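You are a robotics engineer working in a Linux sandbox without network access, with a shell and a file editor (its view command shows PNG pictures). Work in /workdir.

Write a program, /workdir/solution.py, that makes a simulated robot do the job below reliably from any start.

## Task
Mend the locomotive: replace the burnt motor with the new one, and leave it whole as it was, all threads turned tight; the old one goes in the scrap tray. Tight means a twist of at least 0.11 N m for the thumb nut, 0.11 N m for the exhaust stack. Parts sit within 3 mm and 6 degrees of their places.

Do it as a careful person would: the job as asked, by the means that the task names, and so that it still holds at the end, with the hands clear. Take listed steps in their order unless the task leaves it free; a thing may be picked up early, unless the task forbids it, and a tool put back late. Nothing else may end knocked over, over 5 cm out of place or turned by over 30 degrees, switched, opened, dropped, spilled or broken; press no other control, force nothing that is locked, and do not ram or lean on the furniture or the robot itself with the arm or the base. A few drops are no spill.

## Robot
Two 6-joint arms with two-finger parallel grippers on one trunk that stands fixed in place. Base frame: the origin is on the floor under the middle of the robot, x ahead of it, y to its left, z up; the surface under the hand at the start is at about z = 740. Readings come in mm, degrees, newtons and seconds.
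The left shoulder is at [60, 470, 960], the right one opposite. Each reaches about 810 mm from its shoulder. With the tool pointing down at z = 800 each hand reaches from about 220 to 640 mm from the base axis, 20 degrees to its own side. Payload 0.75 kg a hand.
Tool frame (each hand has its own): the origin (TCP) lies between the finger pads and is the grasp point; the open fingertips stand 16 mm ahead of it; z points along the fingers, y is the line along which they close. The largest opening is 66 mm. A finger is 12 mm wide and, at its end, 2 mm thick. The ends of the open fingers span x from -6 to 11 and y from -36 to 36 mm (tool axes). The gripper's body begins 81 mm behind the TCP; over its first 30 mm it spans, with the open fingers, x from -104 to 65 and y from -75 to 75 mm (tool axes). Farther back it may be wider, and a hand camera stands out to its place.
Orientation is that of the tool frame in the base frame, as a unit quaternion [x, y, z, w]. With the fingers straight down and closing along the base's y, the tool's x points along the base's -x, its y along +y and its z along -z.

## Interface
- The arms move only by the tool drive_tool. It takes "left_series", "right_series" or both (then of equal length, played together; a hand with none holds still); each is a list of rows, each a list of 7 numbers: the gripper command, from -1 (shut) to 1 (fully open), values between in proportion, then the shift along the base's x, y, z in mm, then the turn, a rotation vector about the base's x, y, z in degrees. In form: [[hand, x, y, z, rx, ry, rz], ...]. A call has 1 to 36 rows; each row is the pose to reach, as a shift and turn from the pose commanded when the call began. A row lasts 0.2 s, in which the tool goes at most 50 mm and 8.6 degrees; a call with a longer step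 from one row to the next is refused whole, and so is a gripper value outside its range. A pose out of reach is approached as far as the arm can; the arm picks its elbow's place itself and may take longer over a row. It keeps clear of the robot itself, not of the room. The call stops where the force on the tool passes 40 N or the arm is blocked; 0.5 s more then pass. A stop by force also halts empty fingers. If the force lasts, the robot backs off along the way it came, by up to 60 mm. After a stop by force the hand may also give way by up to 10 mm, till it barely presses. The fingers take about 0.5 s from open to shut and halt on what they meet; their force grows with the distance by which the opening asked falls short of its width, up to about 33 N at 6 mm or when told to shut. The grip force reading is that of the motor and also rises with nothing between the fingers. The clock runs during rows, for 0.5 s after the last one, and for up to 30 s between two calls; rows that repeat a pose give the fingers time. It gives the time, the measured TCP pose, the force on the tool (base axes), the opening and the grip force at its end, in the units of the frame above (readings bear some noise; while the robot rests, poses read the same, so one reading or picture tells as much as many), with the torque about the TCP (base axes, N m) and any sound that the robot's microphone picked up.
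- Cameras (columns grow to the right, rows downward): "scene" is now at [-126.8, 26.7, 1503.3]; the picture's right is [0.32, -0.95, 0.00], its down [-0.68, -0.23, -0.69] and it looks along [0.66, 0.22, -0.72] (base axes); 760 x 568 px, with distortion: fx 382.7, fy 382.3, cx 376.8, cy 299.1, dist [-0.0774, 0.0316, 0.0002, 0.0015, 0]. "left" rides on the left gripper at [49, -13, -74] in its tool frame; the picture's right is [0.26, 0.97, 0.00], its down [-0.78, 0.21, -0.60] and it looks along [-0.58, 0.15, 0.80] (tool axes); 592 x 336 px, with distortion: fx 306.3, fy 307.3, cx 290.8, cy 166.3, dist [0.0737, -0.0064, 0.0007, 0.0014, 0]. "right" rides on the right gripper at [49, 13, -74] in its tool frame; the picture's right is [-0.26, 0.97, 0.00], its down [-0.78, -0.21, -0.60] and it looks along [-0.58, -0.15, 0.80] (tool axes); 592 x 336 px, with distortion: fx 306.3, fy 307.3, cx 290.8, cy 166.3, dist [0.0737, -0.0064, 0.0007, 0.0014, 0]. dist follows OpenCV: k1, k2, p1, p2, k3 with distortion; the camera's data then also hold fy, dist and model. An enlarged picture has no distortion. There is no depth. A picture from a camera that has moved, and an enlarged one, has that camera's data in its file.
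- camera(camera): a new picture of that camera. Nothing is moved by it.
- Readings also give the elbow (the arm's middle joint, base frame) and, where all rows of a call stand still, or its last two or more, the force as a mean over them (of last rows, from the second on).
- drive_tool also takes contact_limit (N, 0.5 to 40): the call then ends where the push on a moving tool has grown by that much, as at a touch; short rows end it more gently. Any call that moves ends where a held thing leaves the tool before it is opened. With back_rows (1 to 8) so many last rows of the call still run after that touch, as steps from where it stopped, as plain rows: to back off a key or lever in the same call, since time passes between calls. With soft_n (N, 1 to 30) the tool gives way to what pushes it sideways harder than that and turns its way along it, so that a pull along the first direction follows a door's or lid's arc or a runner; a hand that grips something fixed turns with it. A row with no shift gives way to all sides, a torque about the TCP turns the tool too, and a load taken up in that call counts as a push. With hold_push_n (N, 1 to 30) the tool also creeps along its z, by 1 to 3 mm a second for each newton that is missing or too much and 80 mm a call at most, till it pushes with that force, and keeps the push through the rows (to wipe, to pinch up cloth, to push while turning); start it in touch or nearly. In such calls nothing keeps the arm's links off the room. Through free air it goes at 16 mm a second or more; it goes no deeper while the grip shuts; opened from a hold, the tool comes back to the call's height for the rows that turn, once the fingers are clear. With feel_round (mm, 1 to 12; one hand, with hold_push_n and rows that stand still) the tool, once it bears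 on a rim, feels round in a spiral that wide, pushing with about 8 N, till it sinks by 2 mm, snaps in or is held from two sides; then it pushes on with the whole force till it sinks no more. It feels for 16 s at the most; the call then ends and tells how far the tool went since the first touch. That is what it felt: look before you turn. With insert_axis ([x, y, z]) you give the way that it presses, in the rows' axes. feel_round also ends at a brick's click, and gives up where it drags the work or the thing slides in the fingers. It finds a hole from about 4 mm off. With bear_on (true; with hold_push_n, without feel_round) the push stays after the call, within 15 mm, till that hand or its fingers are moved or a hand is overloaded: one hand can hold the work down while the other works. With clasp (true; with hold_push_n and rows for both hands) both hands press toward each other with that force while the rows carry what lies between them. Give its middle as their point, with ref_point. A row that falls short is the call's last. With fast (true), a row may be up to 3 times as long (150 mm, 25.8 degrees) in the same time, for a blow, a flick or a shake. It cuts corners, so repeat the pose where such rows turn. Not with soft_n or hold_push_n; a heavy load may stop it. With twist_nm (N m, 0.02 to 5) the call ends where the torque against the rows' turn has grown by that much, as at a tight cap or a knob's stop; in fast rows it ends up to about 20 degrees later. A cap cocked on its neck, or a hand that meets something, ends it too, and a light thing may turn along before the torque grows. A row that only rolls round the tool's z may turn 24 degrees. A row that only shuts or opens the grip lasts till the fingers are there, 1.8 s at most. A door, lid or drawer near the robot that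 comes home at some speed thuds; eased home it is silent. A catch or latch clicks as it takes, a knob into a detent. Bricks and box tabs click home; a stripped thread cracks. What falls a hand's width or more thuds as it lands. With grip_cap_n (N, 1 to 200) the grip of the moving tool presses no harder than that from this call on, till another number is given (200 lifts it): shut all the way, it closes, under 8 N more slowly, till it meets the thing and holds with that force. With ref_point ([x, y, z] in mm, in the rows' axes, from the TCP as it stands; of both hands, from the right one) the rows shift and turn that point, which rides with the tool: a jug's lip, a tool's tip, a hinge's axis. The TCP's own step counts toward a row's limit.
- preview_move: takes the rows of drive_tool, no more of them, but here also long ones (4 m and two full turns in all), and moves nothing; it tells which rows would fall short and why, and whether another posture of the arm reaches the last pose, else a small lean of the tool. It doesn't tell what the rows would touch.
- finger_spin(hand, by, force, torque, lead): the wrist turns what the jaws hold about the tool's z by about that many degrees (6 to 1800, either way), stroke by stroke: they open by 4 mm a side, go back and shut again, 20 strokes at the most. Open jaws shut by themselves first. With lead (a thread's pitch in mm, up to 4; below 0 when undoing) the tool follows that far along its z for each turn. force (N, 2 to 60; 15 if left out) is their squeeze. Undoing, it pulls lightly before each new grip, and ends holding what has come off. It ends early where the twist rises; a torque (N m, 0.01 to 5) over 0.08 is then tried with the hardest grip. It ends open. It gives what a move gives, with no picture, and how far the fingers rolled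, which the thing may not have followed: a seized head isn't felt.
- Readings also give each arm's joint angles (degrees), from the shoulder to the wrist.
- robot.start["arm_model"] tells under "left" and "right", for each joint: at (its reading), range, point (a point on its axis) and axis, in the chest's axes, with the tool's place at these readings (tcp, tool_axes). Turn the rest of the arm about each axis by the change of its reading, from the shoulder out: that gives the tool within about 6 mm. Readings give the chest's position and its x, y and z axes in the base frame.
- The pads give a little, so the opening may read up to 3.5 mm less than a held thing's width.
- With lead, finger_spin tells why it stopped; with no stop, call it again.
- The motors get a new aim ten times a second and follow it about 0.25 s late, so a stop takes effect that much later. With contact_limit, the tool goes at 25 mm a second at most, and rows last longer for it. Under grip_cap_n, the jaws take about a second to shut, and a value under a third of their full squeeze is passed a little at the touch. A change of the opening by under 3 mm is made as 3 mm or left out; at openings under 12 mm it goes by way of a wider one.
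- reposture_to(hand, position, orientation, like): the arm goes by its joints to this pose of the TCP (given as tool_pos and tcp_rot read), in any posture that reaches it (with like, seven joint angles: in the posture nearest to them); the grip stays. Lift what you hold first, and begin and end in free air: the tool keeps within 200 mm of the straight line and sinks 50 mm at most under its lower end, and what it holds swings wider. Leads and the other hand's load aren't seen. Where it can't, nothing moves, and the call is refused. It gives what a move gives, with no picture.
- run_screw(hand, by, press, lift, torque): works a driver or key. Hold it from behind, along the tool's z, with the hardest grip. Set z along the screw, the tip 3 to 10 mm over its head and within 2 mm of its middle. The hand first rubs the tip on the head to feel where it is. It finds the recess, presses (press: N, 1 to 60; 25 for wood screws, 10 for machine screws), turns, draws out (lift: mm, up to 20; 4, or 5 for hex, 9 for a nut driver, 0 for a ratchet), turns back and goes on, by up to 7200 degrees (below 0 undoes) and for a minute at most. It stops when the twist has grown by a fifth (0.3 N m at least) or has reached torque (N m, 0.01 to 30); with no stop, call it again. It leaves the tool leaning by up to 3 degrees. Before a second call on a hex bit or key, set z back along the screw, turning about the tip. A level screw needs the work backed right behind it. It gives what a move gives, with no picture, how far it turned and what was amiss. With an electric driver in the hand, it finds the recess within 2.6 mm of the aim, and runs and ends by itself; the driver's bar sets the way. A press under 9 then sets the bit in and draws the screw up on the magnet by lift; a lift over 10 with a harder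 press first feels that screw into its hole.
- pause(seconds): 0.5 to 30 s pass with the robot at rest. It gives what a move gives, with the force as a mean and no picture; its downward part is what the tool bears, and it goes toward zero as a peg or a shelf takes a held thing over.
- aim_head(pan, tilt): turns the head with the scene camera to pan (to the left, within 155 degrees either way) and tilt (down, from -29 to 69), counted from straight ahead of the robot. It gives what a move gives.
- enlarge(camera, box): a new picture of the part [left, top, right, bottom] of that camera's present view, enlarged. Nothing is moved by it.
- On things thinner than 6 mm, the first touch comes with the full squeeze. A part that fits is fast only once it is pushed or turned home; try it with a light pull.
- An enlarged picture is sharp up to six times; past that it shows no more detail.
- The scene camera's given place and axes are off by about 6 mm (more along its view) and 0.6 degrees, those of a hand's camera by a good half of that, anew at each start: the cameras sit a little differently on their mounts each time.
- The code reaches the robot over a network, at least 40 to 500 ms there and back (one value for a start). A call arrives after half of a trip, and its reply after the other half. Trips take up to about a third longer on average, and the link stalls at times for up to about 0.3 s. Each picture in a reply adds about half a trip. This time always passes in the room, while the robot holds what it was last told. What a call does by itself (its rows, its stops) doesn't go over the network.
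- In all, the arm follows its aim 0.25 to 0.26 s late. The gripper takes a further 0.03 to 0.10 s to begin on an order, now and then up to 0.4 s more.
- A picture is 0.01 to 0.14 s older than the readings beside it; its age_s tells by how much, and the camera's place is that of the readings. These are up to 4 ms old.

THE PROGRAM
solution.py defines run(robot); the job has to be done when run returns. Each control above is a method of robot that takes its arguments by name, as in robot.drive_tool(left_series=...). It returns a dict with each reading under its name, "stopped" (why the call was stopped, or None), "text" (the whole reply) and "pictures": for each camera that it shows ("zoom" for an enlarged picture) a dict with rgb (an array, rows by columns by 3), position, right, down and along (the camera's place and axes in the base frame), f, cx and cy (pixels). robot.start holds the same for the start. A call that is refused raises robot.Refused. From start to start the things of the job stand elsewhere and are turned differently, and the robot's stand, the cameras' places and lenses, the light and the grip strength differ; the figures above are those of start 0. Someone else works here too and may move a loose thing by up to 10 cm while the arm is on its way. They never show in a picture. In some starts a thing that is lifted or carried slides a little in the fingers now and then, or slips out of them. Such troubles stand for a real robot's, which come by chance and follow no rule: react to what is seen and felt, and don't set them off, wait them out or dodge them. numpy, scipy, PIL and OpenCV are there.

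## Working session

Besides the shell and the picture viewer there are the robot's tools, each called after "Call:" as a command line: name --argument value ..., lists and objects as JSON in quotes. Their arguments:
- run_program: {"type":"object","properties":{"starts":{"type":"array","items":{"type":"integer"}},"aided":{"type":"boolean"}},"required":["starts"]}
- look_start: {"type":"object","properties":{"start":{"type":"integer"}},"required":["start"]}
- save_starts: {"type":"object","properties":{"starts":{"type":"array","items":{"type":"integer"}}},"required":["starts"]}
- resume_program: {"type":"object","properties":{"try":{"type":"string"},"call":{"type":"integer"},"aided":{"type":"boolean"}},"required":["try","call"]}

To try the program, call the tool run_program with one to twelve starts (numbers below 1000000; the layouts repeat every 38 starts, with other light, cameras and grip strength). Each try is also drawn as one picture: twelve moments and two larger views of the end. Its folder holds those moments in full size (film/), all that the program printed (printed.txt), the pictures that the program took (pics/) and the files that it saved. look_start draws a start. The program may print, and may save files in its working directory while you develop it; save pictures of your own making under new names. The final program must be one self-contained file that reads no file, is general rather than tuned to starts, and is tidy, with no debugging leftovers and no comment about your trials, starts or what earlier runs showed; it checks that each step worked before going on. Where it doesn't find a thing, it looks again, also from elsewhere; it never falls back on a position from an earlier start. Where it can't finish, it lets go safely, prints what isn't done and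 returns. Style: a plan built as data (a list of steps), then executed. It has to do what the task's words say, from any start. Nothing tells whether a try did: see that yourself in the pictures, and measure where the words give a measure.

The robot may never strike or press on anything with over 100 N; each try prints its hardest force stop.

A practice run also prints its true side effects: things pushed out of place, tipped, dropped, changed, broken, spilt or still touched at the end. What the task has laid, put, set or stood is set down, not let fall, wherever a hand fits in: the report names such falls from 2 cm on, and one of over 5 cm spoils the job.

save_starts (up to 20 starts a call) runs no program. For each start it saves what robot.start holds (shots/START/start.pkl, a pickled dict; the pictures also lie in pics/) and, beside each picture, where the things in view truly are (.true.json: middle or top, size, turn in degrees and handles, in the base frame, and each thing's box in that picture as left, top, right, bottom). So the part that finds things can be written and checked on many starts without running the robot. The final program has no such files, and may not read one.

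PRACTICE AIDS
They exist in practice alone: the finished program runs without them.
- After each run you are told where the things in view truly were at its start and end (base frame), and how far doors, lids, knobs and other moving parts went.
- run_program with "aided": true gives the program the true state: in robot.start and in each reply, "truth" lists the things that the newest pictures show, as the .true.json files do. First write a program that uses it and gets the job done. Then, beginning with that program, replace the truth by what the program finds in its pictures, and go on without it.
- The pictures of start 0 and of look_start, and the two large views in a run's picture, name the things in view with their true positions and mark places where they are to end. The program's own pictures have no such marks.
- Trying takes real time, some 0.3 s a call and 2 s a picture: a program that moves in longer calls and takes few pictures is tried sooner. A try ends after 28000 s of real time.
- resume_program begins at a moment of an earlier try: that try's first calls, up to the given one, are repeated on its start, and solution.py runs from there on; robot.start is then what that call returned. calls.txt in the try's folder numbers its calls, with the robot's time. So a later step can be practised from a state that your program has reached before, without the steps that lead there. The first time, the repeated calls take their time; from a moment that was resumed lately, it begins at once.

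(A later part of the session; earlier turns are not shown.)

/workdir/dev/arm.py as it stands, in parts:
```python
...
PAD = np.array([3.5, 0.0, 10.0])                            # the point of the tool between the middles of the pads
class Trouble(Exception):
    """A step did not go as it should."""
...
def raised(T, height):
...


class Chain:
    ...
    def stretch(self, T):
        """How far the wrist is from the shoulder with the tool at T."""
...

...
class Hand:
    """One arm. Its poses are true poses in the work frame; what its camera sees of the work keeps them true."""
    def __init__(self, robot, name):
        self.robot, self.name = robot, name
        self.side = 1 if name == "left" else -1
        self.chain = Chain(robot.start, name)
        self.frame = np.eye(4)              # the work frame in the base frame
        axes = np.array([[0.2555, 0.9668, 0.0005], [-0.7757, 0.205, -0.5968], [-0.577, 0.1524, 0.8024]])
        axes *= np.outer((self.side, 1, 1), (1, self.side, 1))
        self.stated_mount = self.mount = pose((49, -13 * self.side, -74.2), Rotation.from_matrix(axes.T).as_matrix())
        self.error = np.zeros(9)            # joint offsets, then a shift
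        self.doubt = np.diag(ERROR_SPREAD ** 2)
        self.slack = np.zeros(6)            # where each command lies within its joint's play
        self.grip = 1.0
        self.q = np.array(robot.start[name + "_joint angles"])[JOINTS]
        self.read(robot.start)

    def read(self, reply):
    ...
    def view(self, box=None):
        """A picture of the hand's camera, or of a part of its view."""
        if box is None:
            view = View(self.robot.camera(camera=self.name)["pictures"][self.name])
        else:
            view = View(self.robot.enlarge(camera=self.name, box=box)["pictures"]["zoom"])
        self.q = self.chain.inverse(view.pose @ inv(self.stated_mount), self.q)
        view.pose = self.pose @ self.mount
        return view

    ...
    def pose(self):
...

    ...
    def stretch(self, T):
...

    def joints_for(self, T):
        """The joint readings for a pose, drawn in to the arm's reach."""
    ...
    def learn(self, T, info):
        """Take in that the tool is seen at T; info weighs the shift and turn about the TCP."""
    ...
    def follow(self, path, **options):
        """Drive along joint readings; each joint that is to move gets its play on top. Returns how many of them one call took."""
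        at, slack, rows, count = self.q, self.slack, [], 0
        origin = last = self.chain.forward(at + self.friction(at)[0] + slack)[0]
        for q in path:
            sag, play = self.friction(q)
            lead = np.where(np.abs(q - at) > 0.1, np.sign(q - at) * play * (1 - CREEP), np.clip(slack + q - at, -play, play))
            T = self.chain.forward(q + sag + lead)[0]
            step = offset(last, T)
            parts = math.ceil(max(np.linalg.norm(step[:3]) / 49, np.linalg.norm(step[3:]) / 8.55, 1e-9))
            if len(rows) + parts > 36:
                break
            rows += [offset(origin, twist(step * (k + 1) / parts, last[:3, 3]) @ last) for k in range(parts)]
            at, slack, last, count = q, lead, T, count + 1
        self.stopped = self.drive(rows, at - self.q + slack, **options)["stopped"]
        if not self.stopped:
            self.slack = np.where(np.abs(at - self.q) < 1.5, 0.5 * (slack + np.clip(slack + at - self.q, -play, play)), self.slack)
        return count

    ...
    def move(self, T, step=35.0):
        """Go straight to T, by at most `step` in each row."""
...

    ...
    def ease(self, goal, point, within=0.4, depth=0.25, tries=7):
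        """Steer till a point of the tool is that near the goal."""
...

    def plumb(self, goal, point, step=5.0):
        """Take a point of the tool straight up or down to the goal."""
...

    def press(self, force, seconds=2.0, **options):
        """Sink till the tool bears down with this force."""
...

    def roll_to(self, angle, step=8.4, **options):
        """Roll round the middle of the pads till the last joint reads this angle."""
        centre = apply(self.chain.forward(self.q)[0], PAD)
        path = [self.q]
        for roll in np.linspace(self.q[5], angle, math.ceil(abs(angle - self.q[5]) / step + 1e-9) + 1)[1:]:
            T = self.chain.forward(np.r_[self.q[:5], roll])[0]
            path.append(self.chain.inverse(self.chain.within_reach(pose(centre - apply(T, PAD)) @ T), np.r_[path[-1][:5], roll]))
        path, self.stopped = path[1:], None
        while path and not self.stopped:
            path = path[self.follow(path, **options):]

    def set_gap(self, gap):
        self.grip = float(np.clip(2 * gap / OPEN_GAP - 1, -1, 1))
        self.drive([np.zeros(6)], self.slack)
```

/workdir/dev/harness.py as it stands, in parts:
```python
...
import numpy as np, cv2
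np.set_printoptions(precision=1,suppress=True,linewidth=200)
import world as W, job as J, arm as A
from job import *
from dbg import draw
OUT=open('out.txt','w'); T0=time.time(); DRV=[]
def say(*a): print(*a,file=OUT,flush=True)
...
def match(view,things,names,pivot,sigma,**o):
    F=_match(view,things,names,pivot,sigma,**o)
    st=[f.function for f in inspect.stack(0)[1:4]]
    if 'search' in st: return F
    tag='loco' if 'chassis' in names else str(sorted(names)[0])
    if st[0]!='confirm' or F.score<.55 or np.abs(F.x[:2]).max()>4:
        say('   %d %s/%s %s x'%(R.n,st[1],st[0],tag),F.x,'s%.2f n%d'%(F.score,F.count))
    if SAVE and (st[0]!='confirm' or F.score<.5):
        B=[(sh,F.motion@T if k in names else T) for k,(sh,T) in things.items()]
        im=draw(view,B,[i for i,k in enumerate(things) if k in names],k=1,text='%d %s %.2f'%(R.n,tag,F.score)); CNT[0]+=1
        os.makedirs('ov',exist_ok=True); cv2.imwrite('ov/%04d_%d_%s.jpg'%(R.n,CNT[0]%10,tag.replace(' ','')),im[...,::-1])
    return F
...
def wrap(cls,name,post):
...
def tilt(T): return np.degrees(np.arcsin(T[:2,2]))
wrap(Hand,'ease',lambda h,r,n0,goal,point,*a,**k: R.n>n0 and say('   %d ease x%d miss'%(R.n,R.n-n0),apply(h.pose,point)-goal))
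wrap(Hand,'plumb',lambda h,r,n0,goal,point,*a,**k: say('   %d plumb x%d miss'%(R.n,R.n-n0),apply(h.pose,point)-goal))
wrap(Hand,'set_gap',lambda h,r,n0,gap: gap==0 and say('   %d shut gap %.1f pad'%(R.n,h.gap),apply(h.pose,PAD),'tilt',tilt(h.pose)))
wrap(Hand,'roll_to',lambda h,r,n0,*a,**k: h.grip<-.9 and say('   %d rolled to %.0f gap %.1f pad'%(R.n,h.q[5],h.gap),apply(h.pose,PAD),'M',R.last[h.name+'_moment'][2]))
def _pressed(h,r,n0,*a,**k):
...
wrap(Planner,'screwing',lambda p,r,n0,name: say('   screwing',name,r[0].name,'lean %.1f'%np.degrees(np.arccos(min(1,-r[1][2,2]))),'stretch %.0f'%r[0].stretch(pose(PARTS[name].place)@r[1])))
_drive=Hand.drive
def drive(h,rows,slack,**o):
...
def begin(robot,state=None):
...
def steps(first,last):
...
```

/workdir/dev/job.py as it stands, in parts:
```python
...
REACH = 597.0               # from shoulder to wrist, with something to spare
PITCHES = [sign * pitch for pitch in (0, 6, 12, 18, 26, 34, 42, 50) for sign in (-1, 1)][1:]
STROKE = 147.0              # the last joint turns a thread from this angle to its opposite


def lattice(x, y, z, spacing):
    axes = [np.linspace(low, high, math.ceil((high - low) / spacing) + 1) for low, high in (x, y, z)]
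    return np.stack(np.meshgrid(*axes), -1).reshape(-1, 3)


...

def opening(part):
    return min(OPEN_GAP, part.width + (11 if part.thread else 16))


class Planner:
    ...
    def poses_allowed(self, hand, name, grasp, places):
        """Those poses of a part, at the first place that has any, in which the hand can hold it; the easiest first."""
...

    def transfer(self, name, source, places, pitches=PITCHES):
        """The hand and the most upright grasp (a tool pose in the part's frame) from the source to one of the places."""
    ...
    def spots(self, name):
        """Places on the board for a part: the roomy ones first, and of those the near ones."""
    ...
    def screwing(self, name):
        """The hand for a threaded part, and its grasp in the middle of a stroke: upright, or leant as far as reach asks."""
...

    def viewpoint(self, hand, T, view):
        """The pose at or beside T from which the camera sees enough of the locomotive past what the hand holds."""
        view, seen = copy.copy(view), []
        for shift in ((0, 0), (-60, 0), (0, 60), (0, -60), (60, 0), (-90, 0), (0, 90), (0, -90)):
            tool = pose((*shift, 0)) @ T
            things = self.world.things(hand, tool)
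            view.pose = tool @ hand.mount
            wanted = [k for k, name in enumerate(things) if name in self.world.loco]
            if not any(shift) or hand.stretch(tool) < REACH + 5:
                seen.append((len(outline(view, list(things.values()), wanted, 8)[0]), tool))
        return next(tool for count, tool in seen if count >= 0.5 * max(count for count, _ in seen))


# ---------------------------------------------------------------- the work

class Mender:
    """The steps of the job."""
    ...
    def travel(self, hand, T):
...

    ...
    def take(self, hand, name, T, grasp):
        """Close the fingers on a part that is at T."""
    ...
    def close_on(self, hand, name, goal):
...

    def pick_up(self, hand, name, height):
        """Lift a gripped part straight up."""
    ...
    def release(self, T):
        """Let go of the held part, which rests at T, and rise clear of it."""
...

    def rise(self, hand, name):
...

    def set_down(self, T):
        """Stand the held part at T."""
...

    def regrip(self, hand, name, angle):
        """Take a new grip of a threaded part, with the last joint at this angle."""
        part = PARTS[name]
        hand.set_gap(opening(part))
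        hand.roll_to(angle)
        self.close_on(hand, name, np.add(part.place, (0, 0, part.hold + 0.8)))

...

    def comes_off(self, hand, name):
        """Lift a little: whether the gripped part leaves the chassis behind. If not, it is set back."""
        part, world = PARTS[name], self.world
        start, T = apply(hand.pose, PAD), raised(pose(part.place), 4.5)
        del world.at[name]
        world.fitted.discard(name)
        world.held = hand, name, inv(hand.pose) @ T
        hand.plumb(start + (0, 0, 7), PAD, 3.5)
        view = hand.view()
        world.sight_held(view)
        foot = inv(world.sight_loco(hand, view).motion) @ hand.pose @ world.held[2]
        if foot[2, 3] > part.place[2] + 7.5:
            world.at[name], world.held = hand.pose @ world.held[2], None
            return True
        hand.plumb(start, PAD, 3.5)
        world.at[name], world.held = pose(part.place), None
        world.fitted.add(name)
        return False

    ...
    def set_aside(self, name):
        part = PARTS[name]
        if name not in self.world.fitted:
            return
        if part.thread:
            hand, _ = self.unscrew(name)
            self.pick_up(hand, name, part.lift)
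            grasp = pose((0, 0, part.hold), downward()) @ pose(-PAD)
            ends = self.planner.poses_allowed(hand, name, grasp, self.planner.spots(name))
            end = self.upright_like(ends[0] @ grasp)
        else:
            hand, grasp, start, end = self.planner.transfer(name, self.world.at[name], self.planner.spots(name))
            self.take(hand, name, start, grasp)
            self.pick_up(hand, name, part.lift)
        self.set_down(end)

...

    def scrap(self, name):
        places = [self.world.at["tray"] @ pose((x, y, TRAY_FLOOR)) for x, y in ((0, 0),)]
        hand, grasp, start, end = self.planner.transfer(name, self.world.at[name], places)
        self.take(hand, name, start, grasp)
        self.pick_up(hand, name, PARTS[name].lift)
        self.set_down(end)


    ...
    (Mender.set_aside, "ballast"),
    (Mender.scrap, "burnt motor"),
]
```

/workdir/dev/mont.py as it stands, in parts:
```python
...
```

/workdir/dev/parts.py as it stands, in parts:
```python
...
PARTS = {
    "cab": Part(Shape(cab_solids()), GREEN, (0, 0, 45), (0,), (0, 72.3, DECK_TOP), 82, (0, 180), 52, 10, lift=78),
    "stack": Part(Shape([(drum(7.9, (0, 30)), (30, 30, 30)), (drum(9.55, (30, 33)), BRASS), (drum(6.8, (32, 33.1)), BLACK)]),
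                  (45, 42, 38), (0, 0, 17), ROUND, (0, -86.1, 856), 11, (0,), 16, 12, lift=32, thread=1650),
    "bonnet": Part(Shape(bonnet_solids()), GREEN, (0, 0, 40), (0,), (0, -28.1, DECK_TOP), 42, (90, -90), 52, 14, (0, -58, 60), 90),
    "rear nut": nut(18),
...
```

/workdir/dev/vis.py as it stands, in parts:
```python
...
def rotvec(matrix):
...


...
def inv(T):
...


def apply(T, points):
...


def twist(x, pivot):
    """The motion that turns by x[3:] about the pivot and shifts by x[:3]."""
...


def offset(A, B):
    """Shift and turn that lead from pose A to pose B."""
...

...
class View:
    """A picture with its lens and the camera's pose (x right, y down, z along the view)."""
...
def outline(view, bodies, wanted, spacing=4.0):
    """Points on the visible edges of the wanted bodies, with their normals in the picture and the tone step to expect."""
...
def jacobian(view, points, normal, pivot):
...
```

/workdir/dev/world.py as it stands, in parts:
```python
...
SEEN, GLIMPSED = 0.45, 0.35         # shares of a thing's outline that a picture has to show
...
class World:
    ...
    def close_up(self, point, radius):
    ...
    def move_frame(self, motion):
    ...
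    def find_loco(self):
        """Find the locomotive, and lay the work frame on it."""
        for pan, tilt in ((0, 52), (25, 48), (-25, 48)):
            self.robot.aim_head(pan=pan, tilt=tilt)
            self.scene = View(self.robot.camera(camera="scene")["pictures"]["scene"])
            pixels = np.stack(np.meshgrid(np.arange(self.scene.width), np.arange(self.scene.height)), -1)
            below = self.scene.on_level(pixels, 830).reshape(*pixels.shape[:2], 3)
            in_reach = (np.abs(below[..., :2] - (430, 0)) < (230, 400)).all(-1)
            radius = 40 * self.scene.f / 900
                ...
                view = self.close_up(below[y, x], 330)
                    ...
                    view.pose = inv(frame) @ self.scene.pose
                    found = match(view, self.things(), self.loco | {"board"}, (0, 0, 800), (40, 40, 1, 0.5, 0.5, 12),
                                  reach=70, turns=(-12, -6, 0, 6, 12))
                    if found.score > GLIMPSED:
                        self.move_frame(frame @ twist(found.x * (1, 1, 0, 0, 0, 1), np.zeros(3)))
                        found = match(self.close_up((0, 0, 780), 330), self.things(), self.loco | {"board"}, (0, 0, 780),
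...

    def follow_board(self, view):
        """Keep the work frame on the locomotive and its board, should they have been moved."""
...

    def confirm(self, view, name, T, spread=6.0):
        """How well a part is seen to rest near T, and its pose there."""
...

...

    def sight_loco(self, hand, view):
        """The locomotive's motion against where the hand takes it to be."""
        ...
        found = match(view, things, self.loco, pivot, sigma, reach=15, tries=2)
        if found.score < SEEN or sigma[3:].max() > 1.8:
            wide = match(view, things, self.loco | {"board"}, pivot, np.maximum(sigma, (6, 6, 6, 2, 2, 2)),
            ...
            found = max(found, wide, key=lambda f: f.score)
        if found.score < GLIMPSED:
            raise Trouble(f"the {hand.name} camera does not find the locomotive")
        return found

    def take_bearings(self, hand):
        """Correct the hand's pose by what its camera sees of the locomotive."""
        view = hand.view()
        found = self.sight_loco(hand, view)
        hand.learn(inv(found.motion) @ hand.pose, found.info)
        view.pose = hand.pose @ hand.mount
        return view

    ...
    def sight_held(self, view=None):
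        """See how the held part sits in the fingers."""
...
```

Call:
run_program --starts '[11]' --aided true

```text
start 11: the program ran to its end; ended at 422 s after 166 calls; force stops 0; side effects: none; picture: runs/029_start11/film.png
truly, at the start (base frame, mm): new motor middle [407.0, 303.0, 774.0], turned -78.0 degrees; engine bonnet middle [385.0, 27.0, 825.0], turned -90.0 degrees; locomotive cab middle [385.0, 123.0, 846.0], turned -90.0 degrees; exhaust stack middle [385.0, -31.0, 872.0], turned -90.0 degrees; scrap tray top [435.0, -235.0, 756.0], turned 90.0 degrees; locomotive chassis middle [385.0, 55.0, 814.0], turned -90.0 degrees; locomotive project board middle [350.0, 55.0, 760.0], turned -90.0 degrees; scrap tray middle [435.0, -235.0, 763.0], turned -90.0 degrees; locomotive leaflet middle [644.0, 68.0, 873.0], turned -96.0 degrees
truly, at the end (base frame, mm): new motor middle [407.0, 303.0, 774.0], turned -78.0 degrees; ballast weight middle [385.0, 41.0, 829.0], turned -90.0 degrees; engine bonnet middle [236.0, 119.0, 783.0], turned -90.0 degrees; locomotive cab middle [249.0, 393.0, 804.0], turned -90.0 degrees; thumb nut middle [385.0, 73.0, 840.0], turned -90.0 degrees; thumb nut middle [385.0, 9.0, 840.0], turned -90.0 degrees; exhaust stack middle [244.0, -32.0, 768.0], turned -67.0 degrees; burnt motor middle [385.0, 41.0, 801.0], turned -90.0 degrees; scrap tray top [435.0, -235.0, 756.0], turned 90.0 degrees; duster middle [480.0, 613.0, 757.0], its own corners [[500.0, 625.0, 741.0], [548.0, 683.0, 741.0], [475.0, 665.0, 743.0], [454.0, 510.0, 742.0]], 33% lying open; green t-shirt middle [551.0, -547.0, 776.0], its own corners (two of the hem, then the upper outer ends) [[631.0, -550.0, 743.0], [556.0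, -569.0, 741.0], [533.0, -447.0, 741.0], [611.0, -618.0, 743.0]], the middle of its top edge [458.0, -493.0, 742.0], 17% lying open; scrap tray middle [435.0, -235.0, 763.0], turned -90.0 degrees
```

```bash
cd /workdir; cat runs/029_start11/out.txt
```

```text
   5 get_ready/find_loco loco x [21.98 11.35 -1.68 -0.23  0.27 -0.29] s0.33 n1871
   5 get_ready/find_loco loco x [ 53.01   0.39   0.05  -0.14   0.04 -10.78] s0.06 n1822
   5 get_ready/find_loco loco x [ 1.64  7.35  0.05  0.08  0.01 15.64] s0.06 n1941
   5 get_ready/find_loco loco x [ 49.98 -31.49   0.02   0.08  -0.03   1.03] s0.03 n1886
   5 get_ready/find_loco loco x [-75.54 -24.44  -0.05   0.02   0.04 -12.29] s0.03 n1579
   5 get_ready/find_loco loco x [-30.96 -61.31   0.05  -0.08   0.07   9.91] s0.03 n1604
   5 get_ready/find_loco loco x [ 44.3  -36.17   0.01  -0.01  -0.01  -4.42] s0.02 n1617
   5 get_ready/find_loco loco x [-34.49 -61.48   0.06   0.1    0.06   5.11] s0.03 n1951
   5 get_ready/find_loco loco x [-43.89  23.75   0.06   0.07   0.    11.84] s0.03 n1936
   5 get_ready/find_loco loco x [-23.13 -34.43   0.05   0.14   0.01   5.71] s0.04 n1982
   5 get_ready/find_loco loco x [-25.76  -6.74  -0.    -0.     0.04  -6.18] s0.04 n2078
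   5 get_ready/find_loco loco x [-21.75 -12.12  -0.47  -0.08   0.39   0.01] s0.15 n1846
   6 get_ready/find_loco loco x [ 36.8  -51.32  -0.06  -0.06  -0.13  -7.3 ] s0.04 n1860
   6 get_ready/find_loco loco x [ 27.33 -79.57   0.04  -0.01   0.04  -0.98] s0.03 n2006
   6 get_ready/find_loco loco x [35.57 52.75  0.07  0.04 -0.01 13.22] s0.04 n2117
   6 get_ready/find_loco loco x [ -5.22 -81.29   0.07   0.02  -0.02   4.1 ] s0.03 n1904
   6 get_ready/find_loco loco x [ 4.92 58.15  0.09 -0.02  0.01 10.85] s0.04 n2031
   6 get_ready/find_loco loco x [26.5  51.28 -0.04  0.02 -0.08 -3.3 ] s0.03 n1398
   6 get_ready/find_loco loco x [-13.16 -52.58   0.     0.06   0.08  -3.63] s0.05 n1568
   6 get_ready/find_loco loco x [-16.   -76.63   0.06  -0.08  -0.04   0.83] s0.03 n2049
   6 get_ready/find_loco loco x [10.33 28.37  0.02  0.   -0.07 -0.26] s0.03 n2016
   6 get_ready/find_loco loco x [-44.62 -33.2    0.01  -0.04   0.     5.91] s0.03 n2034
   6 get_ready/find_loco loco x [ -2.13 -44.62   0.01   0.02  -0.02   6.18] s0.03 n2088
   6 get_ready/find_loco loco x [-25.25 -38.69   0.05  -0.03  -0.19  -5.79] s0.07 n1938
   7 get_ready/find_loco loco x [22.84 -1.25 -0.03  0.04  0.01 -1.1 ] s0.05 n2056
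   7 get_ready/find_loco loco x [ 69.52 -36.73   0.03  -0.01  -0.05  13.87] s0.03 n1940
   7 get_ready/find_loco loco x [89.48  9.95  0.1  -0.03 -0.02 -0.73] s0.03 n2047
   7 get_ready/find_loco loco x [-30.96 -43.85  -0.01  -0.06  -0.04  -0.93] s0.04 n1867
   7 get_ready/find_loco loco x [  2.34 -73.69  -0.01   0.03  -0.02  -6.71] s0.03 n1768
   7 get_ready/find_loco loco x [-14.77  78.04  -0.02  -0.07   0.01   9.14] s0.05 n1574
   7 get_ready/find_loco loco x [ 20.75 -68.01  -0.04   0.04  -0.01   7.97] s0.05 n1834
   7 get_ready/find_loco loco x [-55.24  -6.77   0.03  -0.05  -0.09  -9.56] s0.03 n1832
   7 get_ready/find_loco loco x [ 93.09 -38.14  -0.06  -0.01   0.06   3.19] s0.03 n2125
   7 get_ready/find_loco loco x [-91.66  -9.86   0.07   0.01   0.05   8.93] s0.04 n1990
   7 get_ready/find_loco loco x [-36.79  14.2    0.06  -0.05   0.02 -11.95] s0.03 n1952
   7 get_ready/find_loco loco x [-23.91  14.78   0.01  -0.02  -0.01  -6.18] s0.05 n2006
   10 get_ready/find_loco loco x [22.27 16.78 -1.3  -0.31  0.34 -0.34] s0.35 n1669
   11 get_ready/find_loco loco x [ 6.67  1.44 -9.95  0.22  0.14  0.47] s0.53 n1735
   14 survey/follow_board loco x [-0.2  -0.21 -0.01 -0.    0.   -0.02] s0.56 n2256
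   17 get_ready/calibrate -1 x [ 1.56  0.28  1.51 -0.11  0.19  0.34] s0.90 n195
   19 take_bearings/sight_loco loco x [-3.51 -3.09  1.29 -1.06  2.74  2.27] s0.42 n778
   19 take_bearings/sight_loco loco x [-3.45 -3.2   1.29 -1.05  2.76  2.31] s0.50 n1087
   21 take_bearings/sight_loco loco x [ 0.95  0.75 -0.49 -0.01 -0.06  0.04] s0.47 n817
   26 get_ready/calibrate -1 x [ 2.88 -0.62 -0.01 -0.19  0.06 -0.03] s0.92 n200
   28 take_bearings/sight_loco loco x [ 2.08 -4.79  1.   -0.11 -0.71  2.39] s0.52 n817
   28 take_bearings/sight_loco loco x [ 2.16 -4.88  0.91 -0.07 -0.7   2.4 ] s0.56 n1052
   30 take_bearings/sight_loco loco x [-1.35  0.08 -0.4   0.13 -0.06 -0.06] s0.57 n567
== saved ready call 32 t 121.2 real 134
STEP 0 set_aside cab
   plan cab left pitch 0 J6 [46, 20] stretch [492, 226] to [-136.7   340.85  752.  ] lean [0. 0.] [0. 0.]
   36 take_bearings/sight_loco loco x [-0.6   1.2  -0.32  0.02 -0.04 -0.01] s0.78 n151
   38 ease x2 miss [ 0.1  -0.05 -0.16]
   44 plumb x6 miss [ 0.07 -0.55 -0.34]
   45 shut gap 49.7 pad [ -0.24  71.77 875.06] tilt [ 0.22 -0.32]
   48 plumb x3 miss [-0.32  0.49  0.21]
   50 sight_held/sight cab x [ 0.17  0.22  1.38  0.63 -0.55 -0.27] s0.56 n194
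   53 sight_held/sight cab x [ 1.01  0.51 -1.19 -1.19  0.27 -0.04] s0.66 n203
   55 press (3, 1.2) {} foot [-138.72  340.17  753.89] F [1.3, -0.1, 2.3] | 
   62 survey/follow_board loco x [-0.02  0.   -0.01 -0.    0.    0.02] s0.58 n2095
   at [-136.31  343.09  751.99] | true cab [-136.  338.  804.] y-90 t0; chassis [  0.   0. 814.] y-90 t0
== saved s0 call 62 t 164.3 real 179
STEP 1 set_aside stack
   screwing stack right lean 0.0 stretch 561
   66 take_bearings/sight_loco loco x [-0.2   1.81 -0.42 -0.21 -0.21 -0.04] s0.67 n186
   68 ease x2 miss [-0.15  0.17 -0.83]
   74 plumb x6 miss [-0.1  -0.07  0.2 ]
   75 shut gap 14.8 pad [ -0.1  -86.27 866.9 ] tilt [0.23 0.27]
   76 rolled to -129 gap 14.8 pad [ -0.27 -85.83 867.3 ] M -0.11
   79 ease x1 miss [-0.18  0.26  0.61]
   80 shut gap 14.8 pad [ -0.27 -86.05 868.4 ] tilt [0.57 0.48]
   81 rolled to -127 gap 14.8 pad [ -0.39 -86.3  868.9 ] M -0.1
   85 ease x2 miss [ 0.16 -0.23 -1.2 ]
   86 shut gap 14.0 pad [  0.17 -86.41 866.41] tilt [0.98 0.81]
   87 rolled to -128 gap 14.0 pad [  0.04 -86.37 866.92] M -0.09
   94 ease x5 miss [ 0.04  0.39 -0.71]
   95 shut gap 14.4 pad [  0.16 -85.82 867.19] tilt [1.8  0.93]
   96 rolled to -126 gap 14.0 pad [ -2.39 -86.56 868.12] M -0.13
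   99 shut gap 14.0 pad [ -0.8  -86.23 868.38] tilt [1.88 0.89]
   100 rolled to -128 gap 14.0 pad [ -1.33 -86.53 869.02] M -0.13
   103 ease x1 miss [-0.31  0.09  0.08]
   104 shut gap 14.4 pad [ -0.31 -86.31 867.68] tilt [1.93 0.96]
   105 rolled to -128 gap 14.0 pad [ -0.26 -86.12 868.43] M -0.08
   110 ease x3 miss [-0.26  0.33  0.85]
   111 shut gap 14.0 pad [ -0.07 -84.9  869.08] tilt [2.03 1.01]
   112 rolled to -147 gap 14.0 pad [  0.49 -85.96 868.75] M -0.05
   114 plumb x2 miss [-0.36 -0.38  1.49]
   116 sight_held/sight stack x [ 0.63  0.2  -0.6  -0.02 -1.6   0.52] s0.41 n265
   116 comes_off/sight_loco loco x [ 1.69  0.66  1.71 -0.3   0.68 -0.48] s0.46 n120
   119 plumb x3 miss [-0.66 -1.1  -3.12]
   122 sight_held/sight stack x [-0.14 -0.23  0.59  0.28 -0.22 -0.25] s0.42 n264
   126 sight_held/sight stack x [ 0.53  0.4  -0.87  0.22 -0.22  0.89] s0.42 n260
   128 press (3, 1.2) {} foot [-141.8   -88.86  753.43] F [-0.2, 0.4, 9.8] | 
   135 survey/follow_board loco x [ 0.08 -0.15 -0.    0.    0.   -0.06] s0.54 n2049
   at [-141.17  -87.37  752.  ] | true stack [-141.  -87.  768.] y-67 t0; chassis [  0.   0. 814.] y-90 t0
== saved s1 call 135 t 359.3 real 370
STEP 2 set_aside bonnet
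   plan bonnet left pitch 0 J6 [143, 153] stretch [552, 393] to [-150.9   59.5  752. ] lean [0. 0.] [0. 0.]
   139 take_bearings/sight_loco loco x [ 0.89 -0.71  0.74 -0.42  0.13 -0.26] s0.64 n278
   140 ease x1 miss [ 0.13 -0.89  0.2 ]
   146 plumb x6 miss [-0.55  1.25 -1.37]
   148 ease x2 miss [ 0.14 -0.2   0.57]
   149 shut gap 51.1 pad [  0.06 -28.89 838.57] tilt [-0.22  1.02]
   152 plumb x3 miss [ 0.69 -0.24 -1.45]
   154 sight_held/sight bonnet x [-0.44 -0.88  2.56  0.1  -0.04 -0.2 ] s0.80 n262
   157 sight_held/sight bonnet x [-0.12  0.34 -0.34  0.43 -0.03  0.04] s0.57 n260
   159 press (3, 1.2) {} foot [-150.81   59.5   752.38] F [-2.3, 0.6, 9.5] | 
   166 survey/follow_board loco x [-0.07 -0.15 -0.    0.    0.   -0.01] s0.58 n2340
   166 survey/confirm bonnet x [ 1.2   4.76 -0.01 -0.   -0.    0.12] s0.55 n489
   at [-149.7    64.26  751.99] | true bonnet [-149.   64.  783.] y-90 t0; chassis [  0.   0. 814.] y-90 t0
== saved s2 call 166 t 419.9 real 424
```

```bash
cd /workdir/runs/029_start11/ov; python3 ../../../dev/mont.py 3 592 0021* 0036* 0050* 0053* 0066* 0116* 0139* 0154*
```

```text
(no output)
```

View /tmp/m.png

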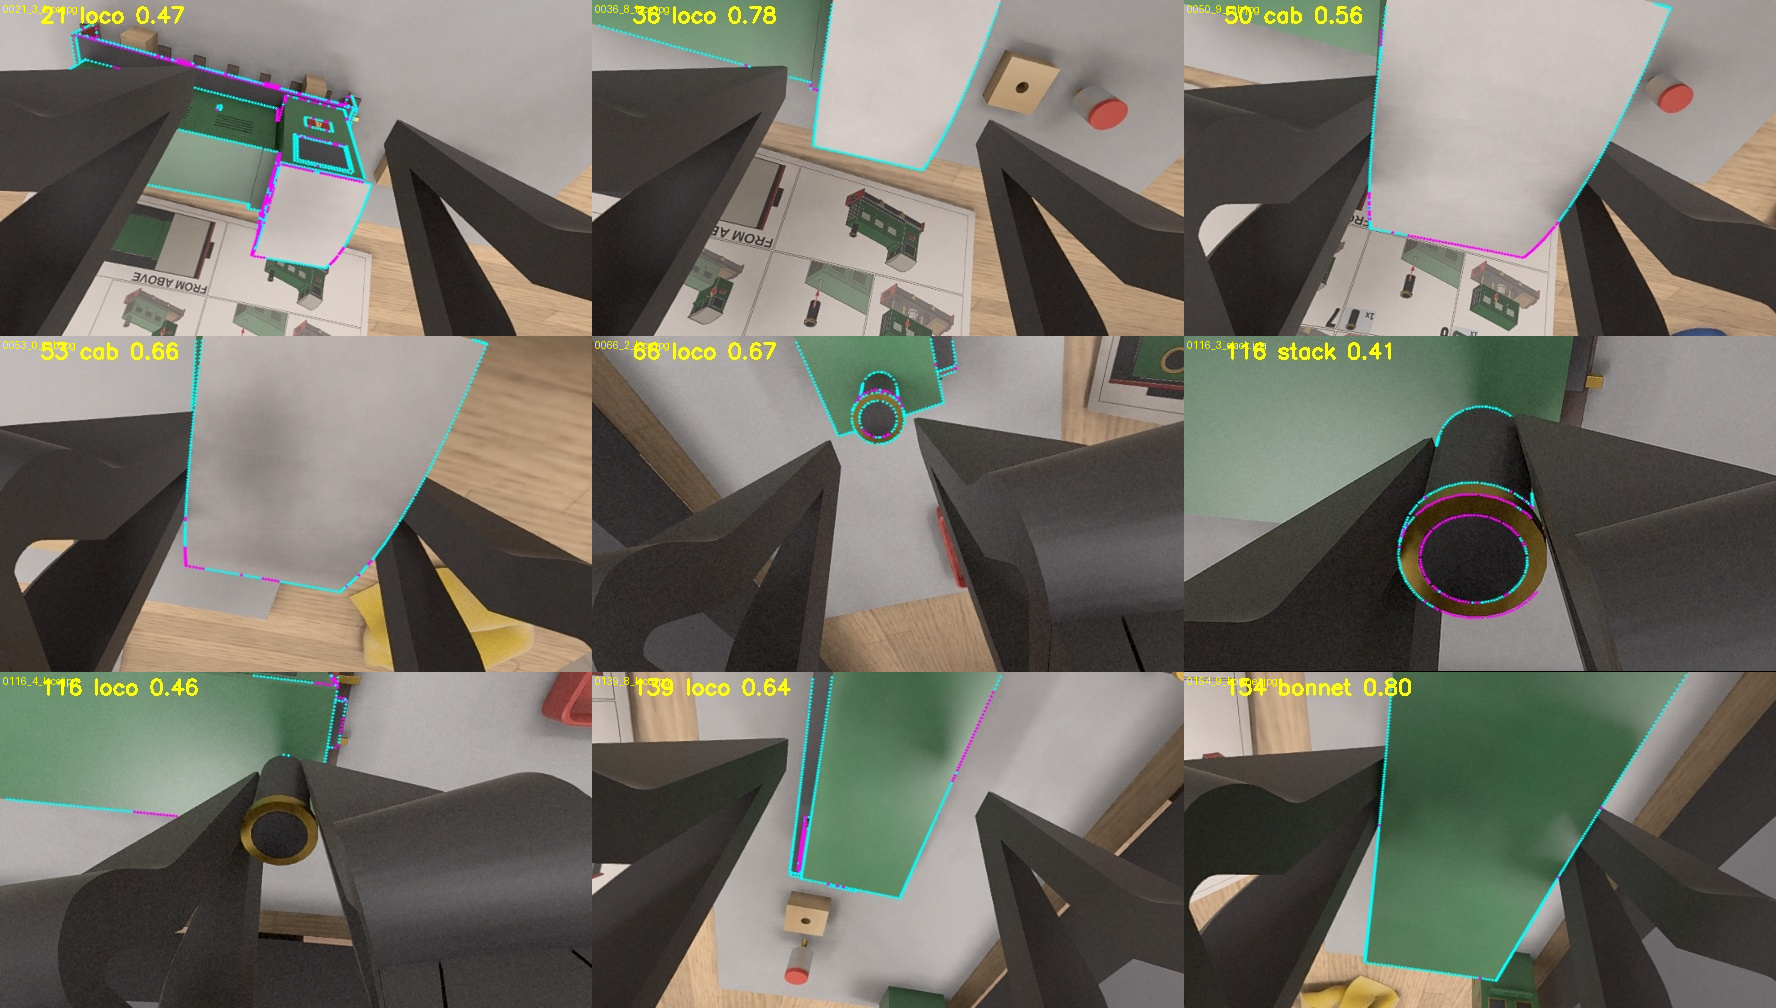

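```bash
cd /workdir; python3 - <<'E'
s=open('dev/arm.py').read()
old=s[s.index("    def roll_to(self"):s.index("    def set_gap(self")]
new='''    def roll(self, T, centre, start, end, step=24.0, **options):
        """Roll through the poses that T takes when turned about a line along its z through the centre."""
        angles = np.linspace(start, end, math.ceil(abs(end - start) / step) + 1)[1:]
        path = [self.joints_for(twist(np.r_[0, 0, 0, angle * T[:3, 2]], centre) @ T) for angle in angles]
        self.follow(path, fast=step > 8.5, **options)

'''
s=s.replace(old,new)
s=s.replace('''            parts = math.ceil(max(np.linalg.norm(step[:3]) / 49, np.linalg.norm(step[3:]) / 8.55, 1e-9))
''','''            parts = math.ceil(max(np.linalg.norm(step[:3]) / 49, np.linalg.norm(step[3:]) / (25.6 if options.get("fast") else 8.55), 1e-9))
''')
open('dev/arm.py','w').write(s)

s=open('dev/world.py').read()
s=s.replace("(0, 0, 800), (40, 40, 1, 0.5, 0.5, 12),","(0, 0, 800), (40, 40, 8, 0.5, 0.5, 12),")
s=s.replace('''                    if found.score > GLIMPSED:
                        self.move_frame(frame''','''                    if found.score > GLIMPSED - 0.1:
                        self.move_frame(frame''')
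s=s.replace('''    def confirm(self, view''','''    def check_fitted(self, name):
        """Count a part as fitted if it is seen in its place."""
        view = self.close_up((0, 0, 810), 170)
        self.follow_board(view)
        view.pose = self.scene.pose
        score, seen = self.confirm(view, name, self.at[name], 3.0)
        miss = offset(self.at[name], seen)
        if score < GLIMPSED or np.linalg.norm(miss[:2]) > 2.2 or abs(miss[5]) > 3:
            raise Trouble(f"the {name} is not seen in its place")
        self.fitted.add(name)

    def confirm(self, view''')
open('dev/world.py','w').write(s)

s=open('dev/job.py').read()
s=s.replace('''def opening(part):''','''def rolled(grasp, angle):
    return grasp @ twist(np.r_[0, 0, 0, 0, 0, angle], PAD)


def opening(part):''')
old=s[s.index("    def viewpoint(self"):s.index("# ---------------------------------------------------------------- the work")]
new='''    def viewpoint(self, hand, T, target):
        """The pose at or beside T from which the camera tells best where the target on the locomotive is."""
        view, rated = copy.copy(hand.last_view), []
        for shift in lattice((-65, 65), (-65, 65), (0, 0), 65):
            tool = pose(shift) @ T
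            things = self.world.things(hand, tool)
            view.pose = tool @ hand.mount
            points, normal, _, _ = outline(view, list(things.values()), [k for k, name in enumerate(things) if name in self.world.loco], 10)
            J = jacobian(view, points, normal, target) if len(points) else np.zeros((0, 6))
            doubt = math.sqrt(np.trace(np.linalg.inv(J.T @ J / 9 + np.eye(6) / 9)[:3, :3]))
            rated.append((doubt + 0.003 * np.linalg.norm(shift) + 0.2 * max(0, hand.stretch(tool) - REACH - 5), tool))
        return min(rated, key=lambda r: r[0])[1]


'''
s=s.replace(old,new)
old=s[s.index("    def regrip(self"):s.index("    def comes_off(self")]
new='''    def stroke(self, hand, name, angle, step=17.0, **options):
        """Turn the gripped part about its thread; positive angles tighten."""
        hand.roll(hand.pose, np.add(PARTS[name].place, (0, 0, PARTS[name].hold)), 0, angle, step, **options)

    def regrip(self, hand, name, grasp, angle):
        """Take a new grip of a threaded part, rolled by this angle from the middle of the stroke."""
        T = raised(pose(PARTS[name].place) @ grasp, 0.8)
        hand.set_gap(opening(PARTS[name]))
        hand.roll(T, apply(T, PAD), rotvec(inv(T) @ hand.pose)[2], angle)
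        self.close_on(hand, name, apply(T, PAD))

    def unscrew(self, hand, name, grasp):
        """Turn a threaded part till it is free of its stud."""
        part = PARTS[name]
        self.take(hand, name, pose(part.place), rolled(grasp, STROKE))
        count = math.ceil(part.thread / (2 * STROKE))
        for _ in range(count):
            self.stroke(hand, name, -part.thread / count)
            self.regrip(hand, name, grasp, STROKE)
        for _ in range(6):
            self.stroke(hand, name, -2 * STROKE)
            if self.comes_off(hand, name):
                return
            self.regrip(hand, name, grasp, STROKE)
        raise Trouble(f"the {name} does not come off")

    def tighten(self, hand, name, grasp):
        """Turn a threaded part on till it resists."""
        for _ in range(14):
            self.stroke(hand, name, 2 * STROKE, twist_nm=TWIST)
            if hand.stopped:
                return
            self.regrip(hand, name, grasp, -STROKE)
        raise Trouble(f"the {name} does not come tight")

    def seat(self, T):
        """Bring the held part down onto its place, where its pose is T."""
        world = self.world
        hand, name, grip = world.held
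        part = PARTS[name]
        key = apply(T, part.key)
        self.travel(hand, self.planner.viewpoint(hand, raised(T @ inv(grip), part.lift), key))
        world.sight_held(world.take_bearings(hand))
        hand.move(raised(T @ inv(world.held[2]), part.lift))
        hand.move(raised(T @ inv(world.held[2]), part.entry + 12), 12)
        world.sight_held(world.take_bearings(hand, needed=False))
        point = apply(world.held[2], part.key)
        hand.ease(key + (0, 0, part.entry + 5), point, 0.35, 0.1)
        rest = 4.5 if part.thread else 0
        hand.plumb(key + (0, 0, rest + 1), point, 3.5)
        hand.press(4, 1.2)
        if apply(hand.pose, point)[2] > key[2] + rest + 2.5:
            hand.press(6, 1.2, feel_round=3)
        if apply(hand.pose, point)[2] > key[2] + rest + 2.5:
            raise Trouble(f"the {name} does not go home")

'''
s=s.replace(old,new)
old=s[s.index("        if part.thread:\n            hand, _"):s.index("    def scrap(self")]
new='''        spots = self.planner.spots(name)
        if part.thread:
            hand, grasp = self.planner.screwing(name)
            end = self.planner.poses_allowed(hand, name, rolled(grasp, -STROKE), spots)[0]
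            self.unscrew(hand, name, grasp)
        else:
            hand, grasp, start, end = self.planner.transfer(name, self.world.at[name], spots)
            self.take(hand, name, start, grasp)
        self.pick_up(hand, name, part.lift)
        self.set_down(end)

    def put_on(self, name):
        hand, grasp, start, end = self.planner.transfer(name, self.world.at[name], [pose(PARTS[name].place)])
        self.take(hand, name, start, grasp)
        self.pick_up(hand, name, 25)
        self.seat(end)
        self.release(end)
        self.rest()
        self.world.check_fitted(name)

    def screw_on(self, name):
        hand, grasp = self.planner.screwing(name)
        place, first = pose(PARTS[name].place), rolled(grasp, -STROKE)
        self.take(hand, name, self.planner.poses_allowed(hand, name, first, [self.world.at[name]])[0], first)
        self.pick_up(hand, name, 25)
        self.seat(place)
        self.world.held, self.world.at[name] = None, place
        self.tighten(hand, name, grasp)
        hand.set_gap(opening(PARTS[name]))
        self.rise(hand, name)
        self.rest()
        self.world.check_fitted(name)

'''
s=s.replace(old,new)
s=s.replace('''    (Mender.scrap, "burnt motor"),
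''','''    (Mender.scrap, "burnt motor"),
    (Mender.put_on, "new motor"),
    (Mender.put_on, "ballast"),
    (Mender.screw_on, "front nut"),
    (Mender.screw_on, "rear nut"),
    (Mender.put_on, "bonnet"),
    (Mender.screw_on, "stack"),
    (Mender.put_on, "cab"),
''')
s=s.replace('''

def lattice(''','''TWIST = 0.2                 # N m


def lattice(''',1).replace("opposite\nTWIST","opposite\nTWIST")
open('dev/job.py','w').write(s)

s=open('dev/world.py').read()
s=s.replace('''    def take_bearings(self, hand):
        """Correct the hand's pose by what its camera sees of the locomotive."""
        view = hand.view()
        found = self.sight_loco(hand, view)
        hand.learn(inv(found.motion) @ hand.pose, found.info)
''','''    def take_bearings(self, hand, needed=True):
        """Correct the hand's pose by what its camera sees of the locomotive; a held part may hide it where it is not needed."""
        view = hand.view()
        found = self.sight_loco(hand, view, needed)
        if found.score > GLIMPSED and found.count > 60:
            hand.learn(inv(found.motion) @ hand.pose, found.info)
''')
s=s.replace("def sight_loco(self, hand, view):","def sight_loco(self, hand, view, needed=True):")
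s=s.replace("        if found.score < SEEN or sigma[3:].max() > 1.8:","        if needed and (found.score < SEEN or sigma[3:].max() > 1.8):")
s=s.replace('''        if found.score < GLIMPSED:
            raise Trouble(f"the {hand.name} camera does not find the locomotive")''','''        if needed and found.score < GLIMPSED:
            raise Trouble(f"the {hand.name} camera does not find the locomotive")''')
open('dev/world.py','w').write(s)
s=open('dev/arm.py').read()
s=s.replace('''            view = View(self.robot.camera(camera=self.name)["pictures"][self.name])''','''            view = self.last_view = View(self.robot.camera(camera=self.name)["pictures"][self.name])''')
s=s.replace('''        self.grip = 1.0
''','''        self.grip = 1.0
        self.stopped = self.last_view = None
''')
open('dev/arm.py','w').write(s)
s=open('dev/harness.py').read()
s=s.replace("wrap(Hand,'roll_to'","wrap(Hand,'roll'").replace("apply(h.pose,PAD),'M'","apply(h.pose,PAD),'tilt',tilt(h.pose),'M'")
s=s.replace("_drive=Hand.drive","wrap(Planner,'viewpoint',lambda p,r,n0,h,T,t: say('   viewpoint',(r-T)[:2,3]))\n_drive=Hand.drive")
s=s.replace("if st[0]!='confirm' or F.score<.55 or np.abs(F.x[:2]).max()>4:","if st[0]=='follow_board' and F.score>.45 and np.abs(F.x).max()<.5: return F\n    if st[0]!='confirm' or st[1]=='check_fitted' or F.score<.5 or np.abs(F.x[:2]).max()>4:")
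s=s.replace("(st[0]!='confirm' or F.score<.5)","(st[0]!='confirm' or st[1]=='check_fitted' or F.score<.5)")
s=s.replace("np.set_printoptions(precision=1,suppress=True,linewidth=200)\nimport world","import world").replace("OUT=open(","np.set_printoptions(precision=1,suppress=True,linewidth=200)\nOUT=open(")
s=s.replace("wrap(Hand,'plumb',lambda h,r,n0,goal,point,*a,**k: say(","wrap(Hand,'plumb',lambda h,r,n0,goal,point,*a,**k: inspect.stack(0)[2].function in ('seat','comes_off') and say(")
s=s.replace("R.n>n0 and say('   %d ease","(R.n>n0+2 or inspect.stack(0)[2].function=='seat') and say('   %d ease")
open('dev/harness.py','w').write(s)
E
grep -n "TWIST =" -B3 -A3 dev/job.py
cat > solution.py <<'E'
import sys; sys.path.insert(0,'/workdir/dev')
from harness import *
@guarded
def run(robot):
    R,M=begin(robot,'/workdir/runs/029_start11/s2.pkl'); steps(3,10)
E
```

```text
7-REACH = 597.0               # from shoulder to wrist, with something to spare
8-PITCHES = [sign * pitch for pitch in (0, 6, 12, 18, 26, 34, 42, 50) for sign in (-1, 1)][1:]
9-STROKE = 147.0              # the last joint turns a thread from this angle to its opposite
10:TWIST = 0.2                 # N m
11-
12-
13-def lattice(x, y, z, spacing):
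```

Call:
resume_program --try "runs/029_start11" --call 166 --aided true

```text
start 11: the program ran to its end; ended at 538 s after 53 calls; force stops 0; side effects: lo nut0 is still touched; picture: runs/030_start11/film.png
truly, at the start (base frame, mm): new motor middle [407.0, 303.0, 774.0], turned -78.0 degrees; engine bonnet middle [385.0, 27.0, 825.0], turned -90.0 degrees; locomotive cab middle [385.0, 123.0, 846.0], turned -90.0 degrees; exhaust stack middle [385.0, -31.0, 872.0], turned -90.0 degrees; scrap tray top [435.0, -235.0, 756.0], turned 90.0 degrees; locomotive chassis middle [385.0, 55.0, 814.0], turned -90.0 degrees; locomotive project board middle [350.0, 55.0, 760.0], turned -90.0 degrees; scrap tray middle [435.0, -235.0, 763.0], turned -90.0 degrees; locomotive leaflet middle [644.0, 68.0, 873.0], turned -96.0 degrees
truly, at the end (base frame, mm): new motor middle [407.0, 303.0, 774.0], turned -78.0 degrees; ballast weight middle [385.0, 41.0, 829.0], turned -89.0 degrees; engine bonnet middle [236.0, 119.0, 783.0], turned -90.0 degrees; locomotive cab middle [249.0, 393.0, 804.0], turned -90.0 degrees; thumb nut middle [386.0, 72.0, 853.0], turned 95.0 degrees; thumb nut middle [385.0, 9.0, 840.0], turned -90.0 degrees; exhaust stack middle [244.0, -32.0, 768.0], turned -67.0 degrees; burnt motor middle [385.0, 41.0, 802.0], turned -89.0 degrees; scrap tray top [435.0, -235.0, 756.0], turned 90.0 degrees; locomotive chassis middle [385.0, 55.0, 814.0], turned -90.0 degrees; locomotive project board middle [350.0, 55.0, 760.0], turned -90.0 degrees; locomotive leaflet middle [644.0, 68.0, 873.0], turned -96.0 degrees; scrap tray middle [435.0, -235.0, 763.0], turned -90.0 degrees; green t-shirt middle [551.0, -547.0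, 776.0], its own corners (two of the hem, then the upper outer ends) [[631.0, -550.0, 743.0], [556.0, -569.0, 741.0], [533.0, -447.0, 741.0], [611.0, -618.0, 743.0]], the middle of its top edge [458.0, -493.0, 742.0], 17% lying open
```

```bash
cd /workdir; cat runs/030_start11/out.txt; cd runs/030_start11/ov; python3 ../../../dev/mont.py 3 592 *.jpg
```

```text
STEP 3 set_aside rear nut
   screwing rear nut left lean 0.0 stretch 525
   170 take_bearings/sight_loco loco x [ 0.2 -0.3 -0.8  0.1 -0.4  0. ] s0.74 n674
   176 shut gap 17.6 pad [ -0.3  17.6 842.2] tilt [-0.3 -0.2]
   177 rolled to 109 gap 17.6 pad [ -1.2  17.5 842.6] tilt [-0.3 -0.2] M -0.12
   181 shut gap 18.7 pad [ -0.2  17.7 842.6] tilt [0.4 0.2]
   182 rolled to 111 gap 18.7 pad [ -0.9  17.7 843.1] tilt [ 0.3 -0. ] M -0.1
   186 shut gap 18.7 pad [ -0.5  18.3 842.7] tilt [-0.1  0.3]
   187 rolled to 110 gap 18.7 pad [ -0.6  18.5 842.9] tilt [-0.4  0.1] M -0.15
   190 shut gap 17.6 pad [ -0.9  19.3 842.5] tilt [-0.1  0.3]
   191 rolled to 110 gap 17.6 pad [ -0.1  18.8 842.7] tilt [-0.7  0.8] M -0.12
   195 shut gap 18.7 pad [ -0.2  18.7 842.4] tilt [0.1 0.4]
   196 rolled to 111 gap 18.4 pad [ -0.2  18.6 842.9] tilt [-0.3  0.4] M -0.14
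   199 shut gap 18.7 pad [  0.2  18.1 844.1] tilt [0.2 0.3]
   200 rolled to 111 gap 18.7 pad [ -0.6  18.  844.6] tilt [-0.1  0.3] M -0.15
   204 shut gap 17.6 pad [ -0.1  17.7 842.7] tilt [0.3 0.2]
   205 rolled to 110 gap 17.6 pad [ -0.8  17.5 843.1] tilt [-0.5  0.2] M -0.09
   209 shut gap 18.4 pad [ -0.1  17.7 842.9] tilt [0.1 0.2]
   210 rolled to 111 gap 18.4 pad [ -1.3  17.9 843.3] tilt [-0.  -0.2] M -0.11
   214 shut gap 18.7 pad [ -0.8  18.2 843.2] tilt [0.  0.3]
   215 rolled to 147 gap 18.7 pad [ -0.8  17.6 843.6] tilt [-0.4  0. ] M -0.08
   217 plumb x2 miss [ 0.5 -0.5  1. ]
   219 sight_held/sight rear nut x [-0.8 -1.5  0.6  1.5 -0.1 -0.6] s0.22 n296
Traceback (most recent call last):
  File "/workdir/dev/job.py", line 325, in set_aside
    self.unscrew(hand, name, grasp)
    ~~~~~~~~~~~~^^^^^^^^^^^^^^^^^^^
  File "/workdir/dev/job.py", line 261, in unscrew
    if self.comes_off(hand, name):
       ~~~~~~~~~~~~~~^^^^^^^^^^^^
  File "/workdir/dev/job.py", line 305, in comes_off
    world.sight_held(view)
    ~~~~~~~~~~~~~~~~^^^^^^
  File "/workdir/dev/world.py", line 220, in sight_held
    seen = self.sight(hand, name, hand.pose @ grip, (2, 2, 2, 4, 4, 4), view)
  File "/workdir/dev/world.py", line 214, in sight
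    raise Trouble(f"the {hand.name} camera does not find the {name}")
arm.Trouble: the left camera does not find the rear nut

== saved fail call 219 t 536.2 real 366
```

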